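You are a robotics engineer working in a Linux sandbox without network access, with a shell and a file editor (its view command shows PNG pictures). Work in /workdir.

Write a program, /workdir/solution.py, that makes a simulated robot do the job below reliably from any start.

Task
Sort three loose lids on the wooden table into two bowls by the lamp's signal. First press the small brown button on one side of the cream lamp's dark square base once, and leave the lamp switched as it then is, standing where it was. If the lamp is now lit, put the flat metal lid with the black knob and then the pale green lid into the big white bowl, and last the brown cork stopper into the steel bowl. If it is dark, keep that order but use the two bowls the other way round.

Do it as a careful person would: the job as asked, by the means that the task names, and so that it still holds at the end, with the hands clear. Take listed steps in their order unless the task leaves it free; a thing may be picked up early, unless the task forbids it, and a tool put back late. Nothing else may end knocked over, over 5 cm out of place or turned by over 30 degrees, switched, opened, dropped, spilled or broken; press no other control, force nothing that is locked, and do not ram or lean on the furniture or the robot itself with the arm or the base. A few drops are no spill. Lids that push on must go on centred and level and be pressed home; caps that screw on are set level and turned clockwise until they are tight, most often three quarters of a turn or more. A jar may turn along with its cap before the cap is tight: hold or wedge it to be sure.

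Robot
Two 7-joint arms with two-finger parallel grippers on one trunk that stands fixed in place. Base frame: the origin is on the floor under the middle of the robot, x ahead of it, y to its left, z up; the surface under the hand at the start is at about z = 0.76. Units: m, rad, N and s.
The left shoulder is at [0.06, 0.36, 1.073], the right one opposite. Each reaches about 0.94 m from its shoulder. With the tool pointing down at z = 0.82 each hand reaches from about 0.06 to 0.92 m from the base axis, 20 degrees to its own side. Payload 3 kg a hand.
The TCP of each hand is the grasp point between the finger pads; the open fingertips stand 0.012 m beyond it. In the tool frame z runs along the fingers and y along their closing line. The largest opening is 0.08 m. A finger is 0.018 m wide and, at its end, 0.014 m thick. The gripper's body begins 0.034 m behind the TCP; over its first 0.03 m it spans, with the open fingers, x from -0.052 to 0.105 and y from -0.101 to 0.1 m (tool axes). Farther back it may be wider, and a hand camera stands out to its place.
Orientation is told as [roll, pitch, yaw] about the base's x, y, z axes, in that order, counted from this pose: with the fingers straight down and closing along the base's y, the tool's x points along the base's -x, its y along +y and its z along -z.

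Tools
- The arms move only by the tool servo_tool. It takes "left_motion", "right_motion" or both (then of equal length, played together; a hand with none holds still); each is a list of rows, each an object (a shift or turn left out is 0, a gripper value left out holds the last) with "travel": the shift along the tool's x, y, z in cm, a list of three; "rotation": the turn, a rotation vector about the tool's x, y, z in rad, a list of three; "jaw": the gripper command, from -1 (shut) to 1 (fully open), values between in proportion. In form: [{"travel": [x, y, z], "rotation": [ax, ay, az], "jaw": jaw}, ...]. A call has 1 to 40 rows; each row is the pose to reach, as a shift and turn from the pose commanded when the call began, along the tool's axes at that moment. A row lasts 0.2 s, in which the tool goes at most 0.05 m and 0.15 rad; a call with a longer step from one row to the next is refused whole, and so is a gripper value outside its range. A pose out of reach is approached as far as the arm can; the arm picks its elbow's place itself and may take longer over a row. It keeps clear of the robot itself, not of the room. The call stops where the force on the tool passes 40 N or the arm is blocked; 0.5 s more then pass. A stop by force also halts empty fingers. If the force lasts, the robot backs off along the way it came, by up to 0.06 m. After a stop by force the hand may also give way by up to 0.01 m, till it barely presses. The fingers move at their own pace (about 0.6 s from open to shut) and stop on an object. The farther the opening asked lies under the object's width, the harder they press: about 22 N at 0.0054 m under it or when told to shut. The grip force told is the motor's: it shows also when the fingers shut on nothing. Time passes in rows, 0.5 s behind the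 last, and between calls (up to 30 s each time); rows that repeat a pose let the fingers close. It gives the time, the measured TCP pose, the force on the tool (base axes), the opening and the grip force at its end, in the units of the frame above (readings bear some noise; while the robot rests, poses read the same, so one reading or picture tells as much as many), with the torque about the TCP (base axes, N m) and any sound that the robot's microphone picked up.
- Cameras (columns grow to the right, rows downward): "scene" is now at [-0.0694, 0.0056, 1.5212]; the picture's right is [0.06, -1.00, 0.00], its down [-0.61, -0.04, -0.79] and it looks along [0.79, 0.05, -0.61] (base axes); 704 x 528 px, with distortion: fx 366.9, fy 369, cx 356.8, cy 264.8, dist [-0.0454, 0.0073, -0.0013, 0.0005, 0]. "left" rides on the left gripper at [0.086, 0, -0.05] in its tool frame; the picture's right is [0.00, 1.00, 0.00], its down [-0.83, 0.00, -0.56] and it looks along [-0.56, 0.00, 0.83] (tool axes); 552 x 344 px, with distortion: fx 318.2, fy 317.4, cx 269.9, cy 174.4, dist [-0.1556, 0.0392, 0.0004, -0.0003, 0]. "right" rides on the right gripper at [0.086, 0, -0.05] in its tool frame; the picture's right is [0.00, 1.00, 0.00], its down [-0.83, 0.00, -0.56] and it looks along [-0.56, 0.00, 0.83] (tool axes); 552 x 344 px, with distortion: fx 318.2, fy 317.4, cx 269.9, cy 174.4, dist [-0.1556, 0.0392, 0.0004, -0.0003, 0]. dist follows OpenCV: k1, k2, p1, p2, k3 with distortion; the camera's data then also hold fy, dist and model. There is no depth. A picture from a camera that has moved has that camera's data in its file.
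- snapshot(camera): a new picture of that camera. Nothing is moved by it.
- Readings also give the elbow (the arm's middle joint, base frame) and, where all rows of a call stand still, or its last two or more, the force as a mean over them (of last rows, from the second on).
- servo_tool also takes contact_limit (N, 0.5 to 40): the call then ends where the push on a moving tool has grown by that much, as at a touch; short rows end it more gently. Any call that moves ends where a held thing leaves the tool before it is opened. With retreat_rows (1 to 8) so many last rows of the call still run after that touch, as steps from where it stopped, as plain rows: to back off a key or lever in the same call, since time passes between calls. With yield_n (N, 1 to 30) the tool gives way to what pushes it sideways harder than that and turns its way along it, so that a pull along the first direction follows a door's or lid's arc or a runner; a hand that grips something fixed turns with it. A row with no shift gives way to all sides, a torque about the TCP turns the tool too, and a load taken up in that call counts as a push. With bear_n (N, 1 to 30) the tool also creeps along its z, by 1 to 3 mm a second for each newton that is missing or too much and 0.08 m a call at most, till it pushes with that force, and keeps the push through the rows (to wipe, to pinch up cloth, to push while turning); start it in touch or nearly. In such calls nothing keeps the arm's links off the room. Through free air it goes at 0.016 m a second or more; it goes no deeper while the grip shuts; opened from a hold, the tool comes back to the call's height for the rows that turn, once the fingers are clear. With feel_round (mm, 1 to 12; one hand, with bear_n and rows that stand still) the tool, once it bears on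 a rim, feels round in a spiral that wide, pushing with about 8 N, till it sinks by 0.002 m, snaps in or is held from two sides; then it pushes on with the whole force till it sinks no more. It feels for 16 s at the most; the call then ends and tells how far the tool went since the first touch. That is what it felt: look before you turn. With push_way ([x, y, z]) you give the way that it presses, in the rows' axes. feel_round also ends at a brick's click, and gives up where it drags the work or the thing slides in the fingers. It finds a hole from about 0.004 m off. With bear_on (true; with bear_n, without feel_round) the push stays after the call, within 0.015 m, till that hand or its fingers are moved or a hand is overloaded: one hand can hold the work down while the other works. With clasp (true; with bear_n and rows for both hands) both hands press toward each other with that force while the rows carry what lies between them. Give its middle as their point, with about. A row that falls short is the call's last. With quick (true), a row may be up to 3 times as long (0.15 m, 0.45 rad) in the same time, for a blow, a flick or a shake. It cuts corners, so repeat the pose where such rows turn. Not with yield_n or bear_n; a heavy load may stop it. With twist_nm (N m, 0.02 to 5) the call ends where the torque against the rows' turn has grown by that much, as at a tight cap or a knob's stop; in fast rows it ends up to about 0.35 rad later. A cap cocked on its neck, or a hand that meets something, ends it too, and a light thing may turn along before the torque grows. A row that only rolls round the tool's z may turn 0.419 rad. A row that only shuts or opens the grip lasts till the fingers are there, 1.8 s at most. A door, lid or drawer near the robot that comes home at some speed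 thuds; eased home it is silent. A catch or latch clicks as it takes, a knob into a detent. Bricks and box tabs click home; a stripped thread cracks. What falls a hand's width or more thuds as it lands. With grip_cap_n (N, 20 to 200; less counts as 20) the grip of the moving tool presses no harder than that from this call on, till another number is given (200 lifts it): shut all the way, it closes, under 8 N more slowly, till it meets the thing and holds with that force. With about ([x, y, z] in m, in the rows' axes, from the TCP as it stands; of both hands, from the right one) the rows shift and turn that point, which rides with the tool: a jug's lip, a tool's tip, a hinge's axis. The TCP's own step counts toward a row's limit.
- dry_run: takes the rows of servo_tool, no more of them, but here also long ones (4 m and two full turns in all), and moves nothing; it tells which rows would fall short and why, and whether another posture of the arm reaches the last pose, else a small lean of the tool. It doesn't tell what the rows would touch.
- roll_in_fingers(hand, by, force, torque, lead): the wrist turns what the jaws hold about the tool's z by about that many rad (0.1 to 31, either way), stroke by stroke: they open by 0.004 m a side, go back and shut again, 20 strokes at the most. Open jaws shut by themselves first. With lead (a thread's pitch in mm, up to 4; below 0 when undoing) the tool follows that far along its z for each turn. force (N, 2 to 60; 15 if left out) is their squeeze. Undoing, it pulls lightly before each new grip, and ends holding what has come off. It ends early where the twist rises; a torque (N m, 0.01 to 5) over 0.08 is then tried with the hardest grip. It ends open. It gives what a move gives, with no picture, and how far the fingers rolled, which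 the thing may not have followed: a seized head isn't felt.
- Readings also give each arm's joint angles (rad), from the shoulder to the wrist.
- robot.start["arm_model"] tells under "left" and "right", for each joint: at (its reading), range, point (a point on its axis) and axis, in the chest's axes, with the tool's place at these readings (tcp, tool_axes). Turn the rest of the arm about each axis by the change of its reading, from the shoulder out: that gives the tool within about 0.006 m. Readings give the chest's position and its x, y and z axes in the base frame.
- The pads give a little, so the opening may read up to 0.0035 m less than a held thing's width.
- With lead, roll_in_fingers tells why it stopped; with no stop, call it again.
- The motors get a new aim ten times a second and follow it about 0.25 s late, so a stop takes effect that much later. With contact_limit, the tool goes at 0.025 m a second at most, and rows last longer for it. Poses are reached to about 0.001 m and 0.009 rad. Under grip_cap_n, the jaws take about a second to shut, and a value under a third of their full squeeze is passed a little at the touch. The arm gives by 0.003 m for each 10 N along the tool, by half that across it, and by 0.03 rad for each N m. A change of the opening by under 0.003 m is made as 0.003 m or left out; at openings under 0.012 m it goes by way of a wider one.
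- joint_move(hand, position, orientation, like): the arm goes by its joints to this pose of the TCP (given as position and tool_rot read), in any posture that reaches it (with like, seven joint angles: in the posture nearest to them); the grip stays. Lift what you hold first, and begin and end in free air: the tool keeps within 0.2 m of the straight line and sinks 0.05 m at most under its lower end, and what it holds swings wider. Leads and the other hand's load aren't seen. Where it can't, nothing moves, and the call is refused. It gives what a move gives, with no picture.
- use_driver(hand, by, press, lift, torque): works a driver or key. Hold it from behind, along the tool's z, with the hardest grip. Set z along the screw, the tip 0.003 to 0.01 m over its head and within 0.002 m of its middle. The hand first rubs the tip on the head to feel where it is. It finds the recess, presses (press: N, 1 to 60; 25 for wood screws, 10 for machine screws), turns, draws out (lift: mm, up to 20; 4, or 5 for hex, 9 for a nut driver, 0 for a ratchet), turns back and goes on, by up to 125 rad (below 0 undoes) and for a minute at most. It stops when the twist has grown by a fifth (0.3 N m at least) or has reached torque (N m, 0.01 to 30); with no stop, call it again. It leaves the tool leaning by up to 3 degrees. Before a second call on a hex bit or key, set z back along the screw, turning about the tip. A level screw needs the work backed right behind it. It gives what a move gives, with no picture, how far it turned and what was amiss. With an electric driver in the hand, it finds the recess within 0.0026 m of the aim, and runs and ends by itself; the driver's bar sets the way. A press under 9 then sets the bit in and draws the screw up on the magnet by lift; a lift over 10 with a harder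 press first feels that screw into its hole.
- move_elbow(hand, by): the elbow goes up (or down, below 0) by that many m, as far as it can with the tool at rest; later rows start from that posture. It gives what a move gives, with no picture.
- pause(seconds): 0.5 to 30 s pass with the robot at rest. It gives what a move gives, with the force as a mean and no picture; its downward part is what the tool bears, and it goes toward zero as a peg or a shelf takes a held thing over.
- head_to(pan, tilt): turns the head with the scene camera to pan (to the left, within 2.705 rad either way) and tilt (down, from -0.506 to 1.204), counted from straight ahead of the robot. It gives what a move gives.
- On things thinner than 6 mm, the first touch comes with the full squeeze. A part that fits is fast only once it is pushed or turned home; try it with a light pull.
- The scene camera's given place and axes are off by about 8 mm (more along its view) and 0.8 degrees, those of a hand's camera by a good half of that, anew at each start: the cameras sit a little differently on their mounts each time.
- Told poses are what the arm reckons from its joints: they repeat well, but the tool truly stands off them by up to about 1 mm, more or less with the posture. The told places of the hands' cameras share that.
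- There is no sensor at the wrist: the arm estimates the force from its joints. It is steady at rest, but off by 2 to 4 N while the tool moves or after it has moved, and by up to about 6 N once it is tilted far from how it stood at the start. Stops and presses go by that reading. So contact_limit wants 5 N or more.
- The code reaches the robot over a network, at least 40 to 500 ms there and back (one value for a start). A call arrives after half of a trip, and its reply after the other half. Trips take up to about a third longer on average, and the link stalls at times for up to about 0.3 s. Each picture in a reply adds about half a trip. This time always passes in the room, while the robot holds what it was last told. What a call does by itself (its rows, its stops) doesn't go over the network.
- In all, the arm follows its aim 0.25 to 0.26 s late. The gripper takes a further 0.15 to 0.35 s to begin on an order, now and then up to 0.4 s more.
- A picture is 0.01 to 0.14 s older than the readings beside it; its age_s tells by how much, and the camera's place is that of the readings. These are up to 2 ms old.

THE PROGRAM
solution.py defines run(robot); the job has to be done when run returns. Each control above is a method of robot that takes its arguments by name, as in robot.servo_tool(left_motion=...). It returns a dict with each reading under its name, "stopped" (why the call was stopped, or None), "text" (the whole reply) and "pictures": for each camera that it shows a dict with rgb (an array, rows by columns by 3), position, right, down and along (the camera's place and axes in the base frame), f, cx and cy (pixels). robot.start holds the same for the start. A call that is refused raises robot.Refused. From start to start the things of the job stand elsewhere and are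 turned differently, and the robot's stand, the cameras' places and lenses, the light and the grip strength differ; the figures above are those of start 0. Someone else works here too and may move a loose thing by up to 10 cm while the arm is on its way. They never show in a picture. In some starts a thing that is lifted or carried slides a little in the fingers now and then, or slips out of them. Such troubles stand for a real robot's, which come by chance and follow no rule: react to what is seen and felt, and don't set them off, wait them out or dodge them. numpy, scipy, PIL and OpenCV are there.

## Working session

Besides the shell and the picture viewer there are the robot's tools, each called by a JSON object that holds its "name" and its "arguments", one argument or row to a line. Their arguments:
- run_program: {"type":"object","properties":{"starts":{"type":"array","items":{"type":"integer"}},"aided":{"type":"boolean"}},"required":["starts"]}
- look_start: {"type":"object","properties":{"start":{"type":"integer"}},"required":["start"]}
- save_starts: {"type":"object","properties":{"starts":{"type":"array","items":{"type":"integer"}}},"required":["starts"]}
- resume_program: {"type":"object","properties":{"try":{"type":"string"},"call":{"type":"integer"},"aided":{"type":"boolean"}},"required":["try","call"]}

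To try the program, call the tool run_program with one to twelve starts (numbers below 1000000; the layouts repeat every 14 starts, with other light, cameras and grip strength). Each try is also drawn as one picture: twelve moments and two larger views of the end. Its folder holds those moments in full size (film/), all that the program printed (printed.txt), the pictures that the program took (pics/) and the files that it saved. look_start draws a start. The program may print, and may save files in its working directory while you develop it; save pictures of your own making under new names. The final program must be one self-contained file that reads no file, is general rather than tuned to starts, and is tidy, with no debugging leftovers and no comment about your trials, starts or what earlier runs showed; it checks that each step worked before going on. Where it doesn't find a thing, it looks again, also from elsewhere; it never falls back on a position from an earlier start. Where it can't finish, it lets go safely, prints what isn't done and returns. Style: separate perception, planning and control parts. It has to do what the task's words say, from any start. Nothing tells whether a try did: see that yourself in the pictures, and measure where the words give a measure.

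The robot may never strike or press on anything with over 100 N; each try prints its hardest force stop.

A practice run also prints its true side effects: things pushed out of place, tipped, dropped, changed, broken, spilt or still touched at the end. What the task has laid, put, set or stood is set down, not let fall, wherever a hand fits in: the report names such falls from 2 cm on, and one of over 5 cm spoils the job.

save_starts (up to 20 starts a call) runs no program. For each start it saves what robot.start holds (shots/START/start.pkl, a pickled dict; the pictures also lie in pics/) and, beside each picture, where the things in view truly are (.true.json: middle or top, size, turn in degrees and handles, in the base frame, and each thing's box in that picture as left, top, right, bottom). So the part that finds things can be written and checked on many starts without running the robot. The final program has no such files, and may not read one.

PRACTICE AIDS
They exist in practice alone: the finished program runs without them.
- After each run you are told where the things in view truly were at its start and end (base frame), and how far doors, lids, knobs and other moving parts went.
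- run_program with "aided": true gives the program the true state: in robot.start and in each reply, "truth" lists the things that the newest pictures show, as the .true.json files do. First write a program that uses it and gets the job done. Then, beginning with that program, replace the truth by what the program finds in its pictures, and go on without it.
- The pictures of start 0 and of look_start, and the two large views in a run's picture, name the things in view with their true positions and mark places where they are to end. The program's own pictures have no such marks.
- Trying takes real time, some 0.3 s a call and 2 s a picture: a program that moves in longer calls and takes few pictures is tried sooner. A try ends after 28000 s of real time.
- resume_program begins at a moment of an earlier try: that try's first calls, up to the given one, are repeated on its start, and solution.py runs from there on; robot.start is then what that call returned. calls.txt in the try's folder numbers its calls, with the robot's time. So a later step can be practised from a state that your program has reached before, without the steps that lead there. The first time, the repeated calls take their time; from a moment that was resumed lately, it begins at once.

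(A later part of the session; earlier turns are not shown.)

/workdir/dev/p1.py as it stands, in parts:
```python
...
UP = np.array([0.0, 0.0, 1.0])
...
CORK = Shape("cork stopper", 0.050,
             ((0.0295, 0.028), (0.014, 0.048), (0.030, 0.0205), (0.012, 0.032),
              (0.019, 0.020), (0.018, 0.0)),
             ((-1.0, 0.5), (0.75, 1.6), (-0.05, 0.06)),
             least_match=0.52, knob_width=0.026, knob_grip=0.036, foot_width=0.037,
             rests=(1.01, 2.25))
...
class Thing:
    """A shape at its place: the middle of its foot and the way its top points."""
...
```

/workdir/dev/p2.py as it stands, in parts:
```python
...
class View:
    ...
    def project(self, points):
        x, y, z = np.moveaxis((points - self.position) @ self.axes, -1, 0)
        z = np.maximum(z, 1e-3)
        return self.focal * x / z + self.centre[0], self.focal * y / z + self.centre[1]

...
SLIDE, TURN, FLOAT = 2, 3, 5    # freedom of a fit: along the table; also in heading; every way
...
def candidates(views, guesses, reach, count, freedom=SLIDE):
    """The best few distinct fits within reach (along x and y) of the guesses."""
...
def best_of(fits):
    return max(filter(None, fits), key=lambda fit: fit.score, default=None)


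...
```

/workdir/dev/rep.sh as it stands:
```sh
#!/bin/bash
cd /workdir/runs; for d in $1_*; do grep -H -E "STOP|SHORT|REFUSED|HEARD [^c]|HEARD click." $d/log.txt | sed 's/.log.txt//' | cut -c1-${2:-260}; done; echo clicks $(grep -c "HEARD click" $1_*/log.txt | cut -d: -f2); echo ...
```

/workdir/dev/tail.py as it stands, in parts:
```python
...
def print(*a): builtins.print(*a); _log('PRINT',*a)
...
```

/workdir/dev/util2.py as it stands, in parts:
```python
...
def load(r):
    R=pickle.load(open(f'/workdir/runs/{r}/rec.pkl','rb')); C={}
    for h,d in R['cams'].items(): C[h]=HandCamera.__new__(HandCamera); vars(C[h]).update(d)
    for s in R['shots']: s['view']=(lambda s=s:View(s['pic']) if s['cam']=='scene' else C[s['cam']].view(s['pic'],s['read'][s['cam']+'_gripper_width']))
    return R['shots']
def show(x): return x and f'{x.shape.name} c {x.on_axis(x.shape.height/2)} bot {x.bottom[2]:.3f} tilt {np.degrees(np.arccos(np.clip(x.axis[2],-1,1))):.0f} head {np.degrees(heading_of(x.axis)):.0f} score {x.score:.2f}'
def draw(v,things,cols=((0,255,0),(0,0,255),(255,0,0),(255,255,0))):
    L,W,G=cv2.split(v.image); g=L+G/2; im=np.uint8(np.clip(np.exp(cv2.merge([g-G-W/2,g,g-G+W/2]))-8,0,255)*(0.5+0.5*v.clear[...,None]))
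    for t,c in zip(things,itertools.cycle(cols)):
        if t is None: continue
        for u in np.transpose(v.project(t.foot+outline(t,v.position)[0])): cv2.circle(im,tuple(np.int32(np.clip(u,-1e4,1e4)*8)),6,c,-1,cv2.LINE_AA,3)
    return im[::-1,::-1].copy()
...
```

{"name": "run_program", "arguments": {
  "starts": [62,63,64,65,66,67,68,69,70,71,72,73]
}}

```text
start 62: the program ran to its end; ended at 227 s after 94 calls; force stops 0; side effects: none; picture: runs/023_start62/film.png
truly, at the start (base frame, m): night lamp button middle [0.642, 0.19, 0.782], slid to -0.0 (shut 0.0, open 0.002); phin lid middle [0.687, -0.122, 0.769], turned 85.0 degrees; noodle bowl middle [0.72, 0.02, 0.796], turned 0.0 degrees; teapot lid middle [0.73, -0.338, 0.777], turned 88.0 degrees; flask cork middle [0.711, -0.584, 0.785], turned -70.0 degrees; steel weighing bowl middle [0.81, -0.453, 0.786], turned 179.0 degrees; rechargeable night lamp middle [0.72, 0.23, 0.887], turned -90.0 degrees
truly, at the end (base frame, m): night lamp button middle [0.644, 0.19, 0.782], slid to -0.0 (shut 0.0, open 0.002); phin lid middle [0.721, 0.022, 0.773], turned 118.0 degrees; noodle bowl middle [0.72, 0.02, 0.796], turned 0.0 degrees; teapot lid middle [0.721, 0.022, 0.799], turned 164.0 degrees; flask cork middle [0.811, -0.452, 0.789], turned -46.0 degrees; steel weighing bowl middle [0.81, -0.453, 0.786], turned 179.0 degrees
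truly, parts that move: night lamp button slides from 0 (shut) to 2 (open) mm: -0 at the start, -0 to -0 on the way, -0 at the end; citrus press lever turns from 0 (shut) to 80 (open) degrees: 0 at the start, 0 to 0 on the way, 0 at the end; sealer arm turns from 0 (shut) to 20 (open) degrees: -0 at the start, -0 to -0 on the way, -0 at the end; calculator clear key slides from 0 (shut) to 2 (open) mm: -0 at the start, -0 to -0 on the way, -0 at the end; packing scale tare button slides from 0 (shut) to 2 (open) mm: -0 at the start, -0 to -0 on the way, -0 at the end; calculator one key slides from 0 (shut) to 2 (open) mm: -0 at the start, -0 to -0 on the way, -0 at the end; calculator four key slides from 0 (shut) to 2 (open) mm: -0 at the start, -0 to -0 on the way, -0 at the end; calculator zero key slides from 0 (shut) to 2 (open) mm: -0 at the start, -0 to -0 on the way, -0 at the end
The lamp is now lit.
The metal lid is in the white bowl.
The green lid is in the white bowl.
The cork stopper is in the steel bowl.
The job is done.

start 63: the program ran to its end; ended at 237 s after 102 calls; force stops 0; side effects: none; picture: runs/023_start63/film.png
truly, at the start (base frame, m): night lamp button middle [0.642, 0.24, 0.782], slid to -0.0 (shut 0.0, open 0.002); phin lid middle [0.65, -0.078, 0.769], turned -113.0 degrees; noodle bowl middle [0.72, 0.07, 0.796], turned 0.0 degrees; teapot lid middle [0.708, -0.196, 0.777], turned -113.0 degrees; flask cork middle [0.743, -0.33, 0.785], turned -5.0 degrees; steel weighing bowl middle [0.87, -0.3, 0.786], turned 3.0 degrees; rechargeable night lamp middle [0.72, 0.28, 0.887], turned -90.0 degrees; juice glass middle [0.86, -0.02, 0.81], turned 11.0 degrees; stone pestle middle [0.89, 0.142, 0.778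], turned 4.0 degrees
truly, at the end (base frame, m): phin lid middle [0.721, 0.072, 0.773], turned -88.0 degrees; noodle bowl middle [0.72, 0.07, 0.796], turned 0.0 degrees; teapot lid middle [0.722, 0.071, 0.799], turned -34.0 degrees; flask cork middle [0.872, -0.299, 0.789], turned -3.0 degrees; steel weighing bowl middle [0.87, -0.3, 0.786], turned 3.0 degrees
truly, parts that move: night lamp button slides from 0 (shut) to 2 (open) mm: -0 at the start, -0 to -0 on the way, -0 at the end; citrus press lever turns from 0 (shut) to 80 (open) degrees: 0 at the start, 0 to 0 on the way, 0 at the end; sealer arm turns from 0 (shut) to 20 (open) degrees: -0 at the start, -0 to -0 on the way, -0 at the end; sealer time dial turns from 0 (shut) to 180 (open) degrees: 0 at the start, 0 to 0 on the way, 0 at the end
The lamp is now lit.
Moving the metal lid: it is no longer where it was.
The metal lid is in the white bowl.
The green lid is in the white bowl.
The cork stopper is in the steel bowl.
The job is done.

start 64: the program ran to its end; ended at 244 s after 108 calls; force stops 0; side effects: none; picture: runs/023_start64/film.png
truly, at the start (base frame, m): night lamp button middle [0.642, 0.24, 0.782], slid to -0.0 (shut 0.0, open 0.002); phin lid middle [0.582, -0.103, 0.769], turned 67.0 degrees; noodle bowl middle [0.72, 0.07, 0.796], turned 0.0 degrees; teapot lid middle [0.719, -0.149, 0.777], turned -20.0 degrees; flask cork middle [0.745, -0.477, 0.785], turned -135.0 degrees; steel weighing bowl middle [0.87, -0.3, 0.786], turned 3.0 degrees; rechargeable night lamp middle [0.72, 0.28, 0.887], turned -90.0 degrees; juice glass middle [0.86, -0.02, 0.81], turned 11.0 degrees; stone pestle middle [0.89, 0.142, 0.778], turned 4.0 degrees
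truly, at the end (base frame, m): phin lid middle [0.72, 0.069, 0.773], turned 110.0 degrees; noodle bowl middle [0.72, 0.07, 0.796], turned 0.0 degrees; teapot lid middle [0.721, 0.07, 0.799], turned 32.0 degrees; flask cork middle [0.87, -0.3, 0.789], turned -121.0 degrees; steel weighing bowl middle [0.87, -0.3, 0.786], turned 3.0 degrees
truly, parts that move: night lamp button slides from 0 (shut) to 2 (open) mm: -0 at the start, -0 to -0 on the way, -0 at the end; citrus press lever turns from 0 (shut) to 80 (open) degrees: 0 at the start, 0 to 0 on the way, 0 at the end; sealer arm turns from 0 (shut) to 20 (open) degrees: -0 at the start, -0 to -0 on the way, -0 at the end; packing scale tare button slides from 0 (shut) to 2 (open) mm: -0 at the start, -0 to -0 on the way, -0 at the end; calculator clear key slides from 0 (shut) to 2 (open) mm: -0 at the start, -0 to -0 on the way, -0 at the end; sealer time dial turns from 0 (shut) to 180 (open) degrees: 0 at the start, 0 to 0 on the way, 0 at the end
The lamp is now lit.
The metal lid is in the white bowl.
The green lid is in the white bowl.
The cork stopper is in the steel bowl.
The job is done.

start 65: the program ran to its end; ended at 327 s after 132 calls; force stops 0; side effects: none; picture: runs/023_start65/film.png
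truly, at the start (base frame, m): night lamp button middle [0.642, 0.19, 0.782], slid to -0.0 (shut 0.0, open 0.002); phin lid middle [0.556, -0.098, 0.769], turned -94.0 degrees; noodle bowl middle [0.72, 0.02, 0.796], turned 0.0 degrees; teapot lid middle [0.68, -0.243, 0.777], turned 3.0 degrees; flask cork middle [0.63, -0.44, 0.785], turned 92.0 degrees; steel weighing bowl middle [0.87, -0.35, 0.786], turned 3.0 degrees; rechargeable night lamp middle [0.72, 0.23, 0.887], turned -90.0 degrees; lime half middle [0.857, -0.223, 0.774], turned -11.0 degrees; lime half middle [0.857, -0.177, 0.774], turned -9.0 degrees; lime saucer middle [0.87, -0.2, 0.768], turned -10.0 degrees; lime half middle [0.896, -0.2, 0.774], turned 10.0 degrees
truly, at the end (base frame, m): phin lid middle [0.721, 0.021, 0.773], turned -116.0 degrees; noodle bowl middle [0.72, 0.02, 0.796], turned 0.0 degrees; teapot lid middle [0.722, 0.02, 0.799], turned 35.0 degrees; flask cork middle [0.871, -0.349, 0.792], turned 85.0 degrees; steel weighing bowl middle [0.87, -0.35, 0.786], turned 3.0 degrees
truly, parts that move: night lamp button slides from 0 (shut) to 2 (open) mm: -0 at the start, -0 to -0 on the way, -0 at the end; citrus press lever turns from 0 (shut) to 80 (open) degrees: 0 at the start, 0 to 0 on the way, 0 at the end; sealer arm turns from 0 (shut) to 20 (open) degrees: -0 at the start, -0 to -0 on the way, -0 at the end; sealer time dial turns from 0 (shut) to 180 (open) degrees: 0 at the start, 0 to 0 on the way, 0 at the end; ice shaver crank turns from 0 (shut) to 360 (open) degrees: -0 at the start, -0 to -0 on the way, -0 at the end
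The lamp is now lit.
The metal lid is in the white bowl.
The green lid is in the white bowl.
Moving the cork stopper: it is no longer where it was.
Moving the cork stopper: the right arm was stopped: stopped in row 7 (right hand): the held thing left the tool; the commanded pose is now the measured one.
Moving the cork stopper: it is no longer where it was.
The cork stopper is in the steel bowl.
The job is done.

start 66: the program ran to its end; ended at 203 s after 94 calls; force stops 0; side effects: none; picture: runs/023_start66/film.png
truly, at the start (base frame, m): night lamp button middle [0.642, 0.29, 0.782], slid to -0.0 (shut 0.0, open 0.002); phin lid middle [0.581, -0.022, 0.769], turned -4.0 degrees; noodle bowl middle [0.72, 0.12, 0.796], turned 0.0 degrees; teapot lid middle [0.679, -0.143, 0.777], turned -154.0 degrees; flask cork middle [0.618, -0.248, 0.785], turned 96.0 degrees; steel weighing bowl middle [0.87, -0.25, 0.786], turned 3.0 degrees; rechargeable night lamp middle [0.72, 0.33, 0.887], turned -90.0 degrees; lime half middle [0.857, -0.123, 0.774], turned -11.0 degrees; lime half middle [0.857, -0.077, 0.774], turned -9.0 degrees; lime saucer middle [0.87, -0.1, 0.768], turned -10.0 degrees; lime half middle [0.896, -0.1, 0.774], turned 10.0 degrees
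truly, at the end (base frame, m): night lamp button middle [0.645, 0.29, 0.782], slid to -0.0 (shut 0.0, open 0.002); phin lid middle [0.72, 0.121, 0.773], turned 107.0 degrees; noodle bowl middle [0.72, 0.12, 0.796], turned 0.0 degrees; teapot lid middle [0.72, 0.12, 0.799], turned -147.0 degrees; flask cork middle [0.871, -0.25, 0.789], turned 105.0 degrees; steel weighing bowl middle [0.87, -0.25, 0.786], turned 3.0 degrees
truly, parts that move: night lamp button slides from 0 (shut) to 2 (open) mm: -0 at the start, -0 to -0 on the way, -0 at the end; citrus press lever turns from 0 (shut) to 80 (open) degrees: 0 at the start, 0 to 0 on the way, 0 at the end; sealer arm turns from 0 (shut) to 20 (open) degrees: -0 at the start, -0 to -0 on the way, -0 at the end; sealer time dial turns from 0 (shut) to 180 (open) degrees: 0 at the start, 0 to 0 on the way, 0 at the end
The lamp is now lit.
The metal lid is in the white bowl.
The green lid is in the white bowl.
The cork stopper is in the steel bowl.
The job is done.

start 67: the program ran to its end; ended at 213 s after 94 calls; force stops 0; side effects: none; picture: runs/023_start67/film.png
truly, at the start (base frame, m): night lamp button middle [0.642, 0.24, 0.782], slid to -0.0 (shut 0.0, open 0.002); phin lid middle [0.591, -0.146, 0.769], turned 148.0 degrees; noodle bowl middle [0.627, 0.033, 0.796], turned 87.0 degrees; teapot lid middle [0.702, -0.197, 0.777], turned -110.0 degrees; flask cork middle [0.75, -0.502, 0.785], turned -58.0 degrees; steel weighing bowl middle [0.87, -0.3, 0.786], turned 3.0 degrees; rechargeable night lamp middle [0.72, 0.28, 0.887], turned -90.0 degrees
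truly, at the end (base frame, m): phin lid middle [0.629, 0.035, 0.773], turned 126.0 degrees; noodle bowl middle [0.627, 0.033, 0.796], turned 87.0 degrees; teapot lid middle [0.629, 0.034, 0.799], turned -90.0 degrees; flask cork middle [0.87, -0.3, 0.789], turned -55.0 degrees; steel weighing bowl middle [0.87, -0.3, 0.786], turned 3.0 degrees
truly, parts that move: night lamp button slides from 0 (shut) to 2 (open) mm: -0 at the start, -0 to -0 on the way, -0 at the end; citrus press lever turns from 0 (shut) to 80 (open) degrees: 0 at the start, 0 to 0 on the way, 0 at the end; sealer arm turns from 0 (shut) to 20 (open) degrees: -0 at the start, -0 to -0 on the way, -0 at the end; packing scale tare button slides from 0 (shut) to 2 (open) mm: -0 at the start, -0 to -0 on the way, -0 at the end; calculator clear key slides from 0 (shut) to 2 (open) mm: -0 at the start, -0 to -0 on the way, -0 at the end; calculator one key slides from 0 (shut) to 2 (open) mm: -0 at the start, -0 to -0 on the way, -0 at the end; ice shaver crank turns from 0 (shut) to 360 (open) degrees: -0 at the start, -0 to -0 on the way, -0 at the end
The lamp is now lit.
The metal lid is in the white bowl.
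The green lid is in the white bowl.
The cork stopper is in the steel bowl.
The job is done.

start 68: the program ran to its end; ended at 243 s after 104 calls; force stops 0; side effects: none; picture: runs/023_start68/film.png
truly, at the start (base frame, m): night lamp button middle [0.642, 0.24, 0.782], slid to -0.0 (shut 0.0, open 0.002); phin lid middle [0.572, -0.16, 0.769], turned -86.0 degrees; noodle bowl middle [0.72, 0.07, 0.796], turned 0.0 degrees; teapot lid middle [0.71, -0.205, 0.777], turned -95.0 degrees; flask cork middle [0.655, -0.314, 0.785], turned -77.0 degrees; steel weighing bowl middle [0.793, -0.357, 0.786], turned 6.0 degrees
truly, at the end (base frame, m): phin lid middle [0.721, 0.071, 0.773], turned 27.0 degrees; noodle bowl middle [0.72, 0.07, 0.796], turned 0.0 degrees; teapot lid middle [0.721, 0.07, 0.799], turned -75.0 degrees; flask cork middle [0.793, -0.357, 0.789], turned -81.0 degrees; steel weighing bowl middle [0.793, -0.357, 0.786], turned 6.0 degrees
truly, parts that move: night lamp button slides from 0 (shut) to 2 (open) mm: -0 at the start, -0 to -0 on the way, -0 at the end; citrus press lever turns from 0 (shut) to 80 (open) degrees: 0 at the start, 0 to 0 on the way, 0 at the end; sealer arm turns from 0 (shut) to 20 (open) degrees: -0 at the start, -0 to -0 on the way, -0 at the end
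The lamp is now lit.
Moving the metal lid: it is no longer where it was.
The metal lid is in the white bowl.
The green lid is in the white bowl.
The cork stopper is in the steel bowl.
The job is done.

start 69: the program ran to its end; ended at 245 s after 94 calls; force stops 0; side effects: none; picture: runs/023_start69/film.png
truly, at the start (base frame, m): night lamp button middle [0.692, 0.24, 0.782], slid to -0.0 (shut 0.0, open 0.002); phin lid middle [0.611, -0.13, 0.769], turned -13.0 degrees; noodle bowl middle [0.77, 0.07, 0.796], turned 0.0 degrees; teapot lid middle [0.688, -0.234, 0.777], turned -84.0 degrees; flask cork middle [0.886, -0.452, 0.785], turned -106.0 degrees; steel weighing bowl middle [0.92, -0.3, 0.786], turned 3.0 degrees
truly, at the end (base frame, m): phin lid middle [0.77, 0.07, 0.773], turned 78.0 degrees; noodle bowl middle [0.77, 0.07, 0.796], turned 0.0 degrees; teapot lid middle [0.77, 0.071, 0.799], turned -29.0 degrees; flask cork middle [0.919, -0.301, 0.789], turned -132.0 degrees; steel weighing bowl middle [0.92, -0.3, 0.786], turned 3.0 degrees
truly, parts that move: night lamp button slides from 0 (shut) to 2 (open) mm: -0 at the start, -0 to -0 on the way, -0 at the end; citrus press lever turns from 0 (shut) to 80 (open) degrees: 0 at the start, 0 to 0 on the way, 0 at the end; sealer arm turns from 0 (shut) to 20 (open) degrees: -0 at the start, -0 to -0 on the way, -0 at the end; packing scale tare button slides from 0 (shut) to 2 (open) mm: -0 at the start, -0 to -0 on the way, -0 at the end; ice shaver crank turns from 0 (shut) to 360 (open) degrees: -0 at the start, -0 to -0 on the way, -0 at the end
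The lamp is now lit.
The metal lid is in the white bowl.
The green lid is in the white bowl.
The cork stopper is in the steel bowl.
The job is done.

start 70: the program ran to its end; ended at 215 s after 95 calls; force stops 0; side effects: none; picture: runs/023_start70/film.png
truly, at the start (base frame, m): night lamp button middle [0.692, 0.29, 0.782], slid to -0.0 (shut 0.0, open 0.002); phin lid middle [0.688, -0.057, 0.769], turned 82.0 degrees; noodle bowl middle [0.738, 0.13, 0.796], turned -95.0 degrees; teapot lid middle [0.772, -0.156, 0.777], turned -96.0 degrees; flask cork middle [0.67, -0.419, 0.785], turned -96.0 degrees; steel weighing bowl middle [0.92, -0.25, 0.786], turned 3.0 degrees; rechargeable night lamp middle [0.77, 0.33, 0.887], turned -90.0 degrees
truly, at the end (base frame, m): night lamp button middle [0.695, 0.289, 0.782], slid to -0.0 (shut 0.0, open 0.002); phin lid middle [0.739, 0.13, 0.773], turned -180.0 degrees; noodle bowl middle [0.738, 0.13, 0.796], turned -95.0 degrees; teapot lid middle [0.74, 0.131, 0.799], turned -88.0 degrees; flask cork middle [0.921, -0.249, 0.789], turned -23.0 degrees; steel weighing bowl middle [0.92, -0.25, 0.786], turned 3.0 degrees
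truly, parts that move: night lamp button slides from 0 (shut) to 2 (open) mm: -0 at the start, -0 to -0 on the way, -0 at the end; citrus press lever turns from 0 (shut) to 80 (open) degrees: 0 at the start, 0 to 0 on the way, 0 at the end; sealer arm turns from 0 (shut) to 20 (open) degrees: -0 at the start, -0 to -0 on the way, -0 at the end
The lamp is now lit.
The metal lid is in the white bowl.
The green lid is in the white bowl.
The cork stopper is in the steel bowl.
The job is done.

start 71: the program ran to its end; ended at 219 s after 94 calls; force stops 0; side effects: none; picture: runs/023_start71/film.png
truly, at the start (base frame, m): night lamp button middle [0.692, 0.39, 0.782], slid to -0.0 (shut 0.0, open 0.002); phin lid middle [0.617, -0.014, 0.769], turned 64.0 degrees; noodle bowl middle [0.77, 0.22, 0.796], turned 0.0 degrees; teapot lid middle [0.735, -0.051, 0.777], turned 62.0 degrees; flask cork middle [0.667, -0.382, 0.785], turned 111.0 degrees; steel weighing bowl middle [0.92, -0.15, 0.786], turned 3.0 degrees; rechargeable night lamp middle [0.77, 0.43, 0.887], turned -90.0 degrees
truly, at the end (base frame, m): night lamp button middle [0.695, 0.39, 0.782], slid to -0.0 (shut 0.0, open 0.002); noodle bowl middle [0.77, 0.22, 0.796], turned 0.0 degrees; teapot lid middle [0.77, 0.22, 0.799], turned 106.0 degrees; flask cork middle [0.925, -0.148, 0.789], turned 175.0 degrees; steel weighing bowl middle [0.92, -0.15, 0.786], turned 3.0 degrees
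truly, parts that move: night lamp button slides from 0 (shut) to 2 (open) mm: -0 at the start, -0 to -0 on the way, -0 at the end; citrus press lever turns from 0 (shut) to 80 (open) degrees: 0 at the start, 0 to 0 on the way, 0 at the end; sealer arm turns from 0 (shut) to 20 (open) degrees: -0 at the start, -0 to -0 on the way, -0 at the end; calculator clear key slides from 0 (shut) to 2 (open) mm: -0 at the start, -0 to -0 on the way, -0 at the end; calculator one key slides from 0 (shut) to 2 (open) mm: -0 at the start, -0 to -0 on the way, -0 at the end; calculator zero key slides from 0 (shut) to 2 (open) mm: -0 at the start, -0 to -0 on the way, -0 at the end; calculator four key slides from 0 (shut) to 2 (open) mm: -0 at the start, -0 to -0 on the way, -0 at the end; sealer time dial turns from 0 (shut) to 180 (open) degrees: 0 at the start, 0 to 0 on the way, 0 at the end
The lamp is now lit.
The metal lid is in the white bowl.
The green lid is in the white bowl.
The cork stopper is in the steel bowl.
The job is done.

start 72: the program ran to its end; ended at 202 s after 94 calls; force stops 0; side effects: none; picture: runs/023_start72/film.png
truly, at the start (base frame, m): night lamp button middle [0.642, 0.29, 0.782], slid to -0.0 (shut 0.0, open 0.002); phin lid middle [0.6, -0.104, 0.769], turned -172.0 degrees; noodle bowl middle [0.692, 0.1, 0.796], turned 90.0 degrees; teapot lid middle [0.72, -0.13, 0.777], turned 0.0 degrees; flask cork middle [0.591, -0.435, 0.785], turned 145.0 degrees; steel weighing bowl middle [0.87, -0.25, 0.786], turned 3.0 degrees; rechargeable night lamp middle [0.72, 0.33, 0.887], turned -90.0 degrees; juice glass middle [0.86, 0.03, 0.81], turned 11.0 degrees; stone pestle middle [0.89, 0.192, 0.778], turned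 4.0 degrees; stone mortar middle [0.9, 0.3, 0.8], turned 0.0 degrees; lime half middle [0.857, -0.077, 0.774], turned -9.0 degrees
truly, at the end (base frame, m): phin lid middle [0.693, 0.098, 0.773], turned -174.0 degrees; noodle bowl middle [0.692, 0.1, 0.796], turned 90.0 degrees; teapot lid middle [0.691, 0.099, 0.799], turned 29.0 degrees; flask cork middle [0.871, -0.25, 0.789], turned 161.0 degrees; steel weighing bowl middle [0.87, -0.25, 0.786], turned 3.0 degrees
truly, parts that move: night lamp button slides from 0 (shut) to 2 (open) mm: -0 at the start, -0 to -0 on the way, -0 at the end; citrus press lever turns from 0 (shut) to 80 (open) degrees: 0 at the start, 0 to 0 on the way, 0 at the end; sealer arm turns from 0 (shut) to 20 (open) degrees: -0 at the start, -0 to -0 on the way, -0 at the end; sealer time dial turns from 0 (shut) to 180 (open) degrees: 0 at the start, 0 to 0 on the way, 0 at the end
The lamp is now lit.
The metal lid is in the white bowl.
The green lid is in the white bowl.
The cork stopper is in the steel bowl.
The job is done.

start 73: the program ran to its end; ended at 240 s after 94 calls; force stops 0; side effects: none; picture: runs/023_start73/film.png
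truly, at the start (base frame, m): night lamp button middle [0.642, 0.24, 0.782], slid to -0.0 (shut 0.0, open 0.002); phin lid middle [0.613, -0.098, 0.769], turned 37.0 degrees; noodle bowl middle [0.697, 0.065, 0.796], turned 85.0 degrees; teapot lid middle [0.72, -0.18, 0.777], turned 0.0 degrees; flask cork middle [0.717, -0.513, 0.785], turned -57.0 degrees; steel weighing bowl middle [0.87, -0.3, 0.786], turned 3.0 degrees; rechargeable night lamp middle [0.72, 0.28, 0.887], turned -90.0 degrees
truly, at the end (base frame, m): phin lid middle [0.698, 0.066, 0.773], turned -2.0 degrees; noodle bowl middle [0.697, 0.065, 0.796], turned 85.0 degrees; teapot lid middle [0.699, 0.066, 0.799], turned 7.0 degrees; flask cork middle [0.87, -0.3, 0.789], turned -62.0 degrees; steel weighing bowl middle [0.87, -0.3, 0.786], turned 3.0 degrees
truly, parts that move: night lamp button slides from 0 (shut) to 2 (open) mm: -0 at the start, -0 to -0 on the way, -0 at the end; citrus press lever turns from 0 (shut) to 80 (open) degrees: 0 at the start, 0 to 0 on the way, 0 at the end; sealer arm turns from 0 (shut) to 20 (open) degrees: -0 at the start, -0 to -0 on the way, -0 at the end; packing scale tare button slides from 0 (shut) to 2 (open) mm: -0 at the start, -0 to -0 on the way, -0 at the end; calculator clear key slides from 0 (shut) to 2 (open) mm: -0 at the start, -0 to -0 on the way, -0 at the end; calculator one key slides from 0 (shut) to 2 (open) mm: -0 at the start, -0 to -0 on the way, -0 at the end; calculator four key slides from 0 (shut) to 2 (open) mm: -0 at the start, -0 to -0 on the way, -0 at the end; sealer time dial turns from 0 (shut) to 180 (open) degrees: 0 at the start, 0 to 0 on the way, 0 at the end
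The lamp is now lit.
The metal lid is in the white bowl.
The green lid is in the white bowl.
The cork stopper is in the steel bowl.
The job is done.
```

```bash
cd /workdir && dev/rep.sh 023 160; sed -n '/PRINT The green lid is in/,$p' runs/023_start65/log.txt | grep -E "cork|SNAP|PRINT|plan_transfer|pick_up None|set_opening" | cut -c1-150; echo; grep -E "SNAP|PRINT" runs/023_start64/log.txt | cut -d' ' -f2- | tail -26 | cut -c1-50 | tr '\n' ';'
```

```text
023_start65:r t 203.8 set_in/carry [0.7646, -0.3992, 0.8751] [1.6, 2.0, -0.2] 0.0 22.8 q [0.3, 0.7, -0.4, 1.7, 0.3, 0.7, -0.1] STOP stopped in row 7 (right hand
023_start68:SHORT the left arm fell short of its pose
clicks 1 1 1 1 1 1 1 1 1 1 1 1
jointmoves 0 0 1 0 0 0 0 0 1 0 0 0
surveys 4 4 4 4 4 4 4 4 4 4 4 4
PRINT The green lid is in the white bowl.
SNAP 22 right locate/looks_at/look_from
SNAP 23 right locate/looks_at/look_from
   best_fit update cork stopper [0.6314, -0.4389, 0.76] tilt 0 score 0.88 cpu 0.2
   plan_transfer transfer right at [0.6314, -0.4389, 0.8091] yaw -8 lean 8 | None cpu 1.8
SNAP 24 right pick_up
   tracked pick_up cork stopper [0.6305, -0.4399, 0.76] tilt 0 score 0.98 cpu 0.1
SNAP 25 right pick_up
   tracked pick_up None cpu 0.2
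PRINT Moving the cork stopper: it is no longer where it was.
SNAP 26 right locate/looks_at/look_from
   best_fit update cork stopper [0.7004, -0.4287, 0.76] tilt 0 score 0.75 cpu 0.2
   plan_transfer transfer right at [0.7004, -0.4287, 0.8091] yaw -6 lean 8 | None cpu 1.8
SNAP 27 right pick_up
   tracked pick_up cork stopper [0.7002, -0.43, 0.76] tilt 0 score 0.88 cpu 0.2
SNAP 28 right pick_up
   tracked pick_up cork stopper [0.6997, -0.4305, 0.76] tilt 0 score 0.98 cpu 0.2
r t 201.5 pick_up/set_opening [0.6995, -0.4309, 0.8089] [-0.3, -1.2, -1.2] 0.0265 29.4 q [0.2, 0.7, -0.3, 1.9, 0.4, 0.5, -0.3] 
PRINT Moving the cork stopper: the right arm was stopped: stopped in row 7 (right hand): the held thing left the tool; the commanded pose is now the m
r t 205.3 free_hand/let_go/set_opening [0.7645, -0.3993, 0.8752] [1.5, 2.1, 0.0] 0.04 0.0 q [0.3, 0.7, -0.4, 1.7, 0.3, 0.7, -0.1] 
SNAP 29 right locate/looks_at/look_from
SNAP 30 right locate/looks_at/look_from
   best_fit find_fallen cork stopper [0.7594, -0.4039, 0.7757] tilt 58 score 0.59 cpu 12.1
   find_fallen update cork stopper [0.7594, -0.4039, 0.7757] tilt 58 score 0.59 cpu 13.1
   plan_transfer transfer right at [0.7984, -0.3959, 0.8087] yaw 12 lean 16 | None cpu 1.2
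SNAP 31 right pick_up
   tracked pick_up None cpu 0.2
PRINT Moving the cork stopper: it is no longer where it was.
SNAP 32 right locate/looks_at/look_from
SNAP 33 right locate/looks_at/look_from
   best_fit find_fallen cork stopper [0.7597, -0.404, 0.7757] tilt 58 score 0.74 cpu 11.7
   find_fallen update cork stopper [0.7597, -0.404, 0.7757] tilt 58 score 0.74 cpu 12.7
   plan_transfer transfer right at [0.7986, -0.3956, 0.8087] yaw 12 lean 16 | None cpu 1.3
SNAP 34 right pick_up
   tracked pick_up cork stopper [0.7569, -0.4062, 0.7757] tilt 58 score 0.48 cpu 0.2
SNAP 35 right pick_up
   tracked pick_up cork stopper [0.7565, -0.4066, 0.7757] tilt 58 score 0.48 cpu 0.2
r t 276.7 pick_up/set_opening [0.7953, -0.3982, 0.8089] [1.6, 1.4, 0.8] 0.0265 28.7 q [0.2, 0.8, -0.2, 1.6, 0.5, 0.5, -0.6] 
SNAP 36 right set_in
r t 290.6 set_in/set_down/let_go/set_opening [0.8875, -0.3494, 0.8123] [1.0, 1.5, -0.4] 0.0405 0.1 q [0.2, 1.2, -0.3, 1.0, 0.4, 0.7, -0.2] 
SNAP 37 right locate/looks_at/look_from
SNAP 38 right locate/looks_at/look_from
SNAP 39 right locate/looks_at/look_from
   best_fit find_in_bowl cork stopper [0.8848, -0.3642, 0.784] tilt 30 score 0.55 cpu 1.2
PRINT The cork stopper is in the steel bowl.
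PRINT The job is done.

11 left switch_lamp/locate_button/look_from;12 left switch_lamp/locate_button/look_from;13 left switch_lamp/press;14 scene switch_lamp/read_lamp;The lamp is now lit.;15 left locate/looks_at/look_from;16 left locate/looks_at/look_from;17 right pick_up;18 right pick_up;19 right set_in;20 right locate/looks_at/look_from;The metal lid is in the white bowl.;21 right locate/looks_at/look_from;22 right pick_up;23 right pick_up;24 right set_in;25 right locate/looks_at/look_from;The green lid is in the white bowl.;26 right locate/looks_at/look_from;27 right locate/looks_at/look_from;28 right pick_up;29 right pick_up;30 right set_in;31 right locate/looks_at/look_from;The cork stopper is in the steel bowl.;The job is done.;
```

```bash
cd /workdir && sed -n '/find_standing cork/,/PRINT The lamp/p' runs/023_start64/log.txt | cut -c1-190; grep -B5 -A4 SHORT runs/023_start68/log.txt | cut -c1-190; cd dev; cat > t19.py <<'E'
from util2 import *
S=load('023_start65'); ax=np.array([0.7953-0.7565,-0.3982+0.4066,0]); ax=ax/np.linalg.norm(ax)*np.sin(1.01)+np.cos(1.01)*UP
th=Thing(CORK,np.array([0.7565,-0.4066,0.7757]),ax); ims=[]
for k in (29,30,31,33,34,35):
    v=S[k]['view'](); f=best_of(candidates([v],[th],0.015,2)); g=best_of(candidates([v],[th],0.015,2,TURN)); print(k,show(f),'|',show(g))
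    u=np.int32(v.project(f.middle))
    ims.append(np.vstack([cv2.resize(cv2.copyMakeBorder(draw(v,t)[::-1,::-1],100,100,100,100,0)[u[1]:u[1]+200,u[0]:u[0]+200][::-1,::-1],None,fx=1,fy=1) for t in ([],[f],[g])]))
cv2.imwrite('/tmp/a.png',np.hstack(ims))
E
python3 t19.py
```

```text
   best_fit update metal lid [0.5729, -0.1605, 0.76] tilt 0 score 1.18 cpu 0.1
   best_fit find_in_bowl None cpu 0.3
   best_fit update green lid [0.7106, -0.206, 0.76] tilt 0 score 1.02 cpu 0.0
   tracked update white bowl [0.7213, 0.0696, 0.76] tilt 0 score 1.28 cpu 0.1
l t 74.0 locate/looks_at/look_from/travel [0.603, -0.0409, 1.0897] [-0.6, -1.6, 0.1] 0.0799 0.1 q [2.9, -1.1, -1.6, 1.4, -1.1, 1.6, 0.5] 
SHORT the left arm fell short of its pose
l t 79.5 locate/looks_at/look_from/travel/rest [0.3001, 0.6205, 1.1027] [-2.2, -0.1, -0.7] 0.0799 0.0 q [0.6, -1.4, -0.9, 2.5, -1.0, 1.8, 0.1] 
l t 85.7 locate/looks_at/look_from/travel [0.5444, -0.1319, 1.0894] [0.6, -1.7, 1.3] 0.0799 0.0 q [1.0, 0.5, -0.2, 1.4, 0.1, 1.3, -0.1] 
SNAP 12 left locate/looks_at/look_from
   tracked update steel bowl [0.7949, -0.3584, 0.76] tilt 0 score 0.99 cpu 0.1
29 cork stopper c [ 0.7807 -0.3994  0.789 ] bot 0.760 tilt 58 head 12 score 0.79 | cork stopper c [ 0.7807 -0.3994  0.789 ] bot 0.760 tilt 58 head 12 score 0.79
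30 cork stopper c [ 0.7793 -0.3998  0.789 ] bot 0.760 tilt 58 head 12 score 0.50 | cork stopper c [ 0.7794 -0.3998  0.789 ] bot 0.760 tilt 58 head 11 score 0.52
31 cork stopper c [ 0.7775 -0.4022  0.789 ] bot 0.760 tilt 58 head 12 score 0.48 | cork stopper c [ 0.7776 -0.4021  0.789 ] bot 0.760 tilt 58 head 13 score 0.49
33 cork stopper c [ 0.7798 -0.3998  0.789 ] bot 0.760 tilt 58 head 12 score 0.65 | cork stopper c [ 0.7799 -0.3994  0.789 ] bot 0.760 tilt 58 head 12 score 0.65
34 cork stopper c [ 0.7777 -0.4017  0.789 ] bot 0.760 tilt 58 head 12 score 0.47 | cork stopper c [ 0.7776 -0.4017  0.789 ] bot 0.760 tilt 58 head 13 score 0.50
35 cork stopper c [ 0.7773 -0.4021  0.789 ] bot 0.760 tilt 58 head 12 score 0.48 | cork stopper c [ 0.7772 -0.4019  0.789 ] bot 0.760 tilt 58 head 13 score 0.50
```

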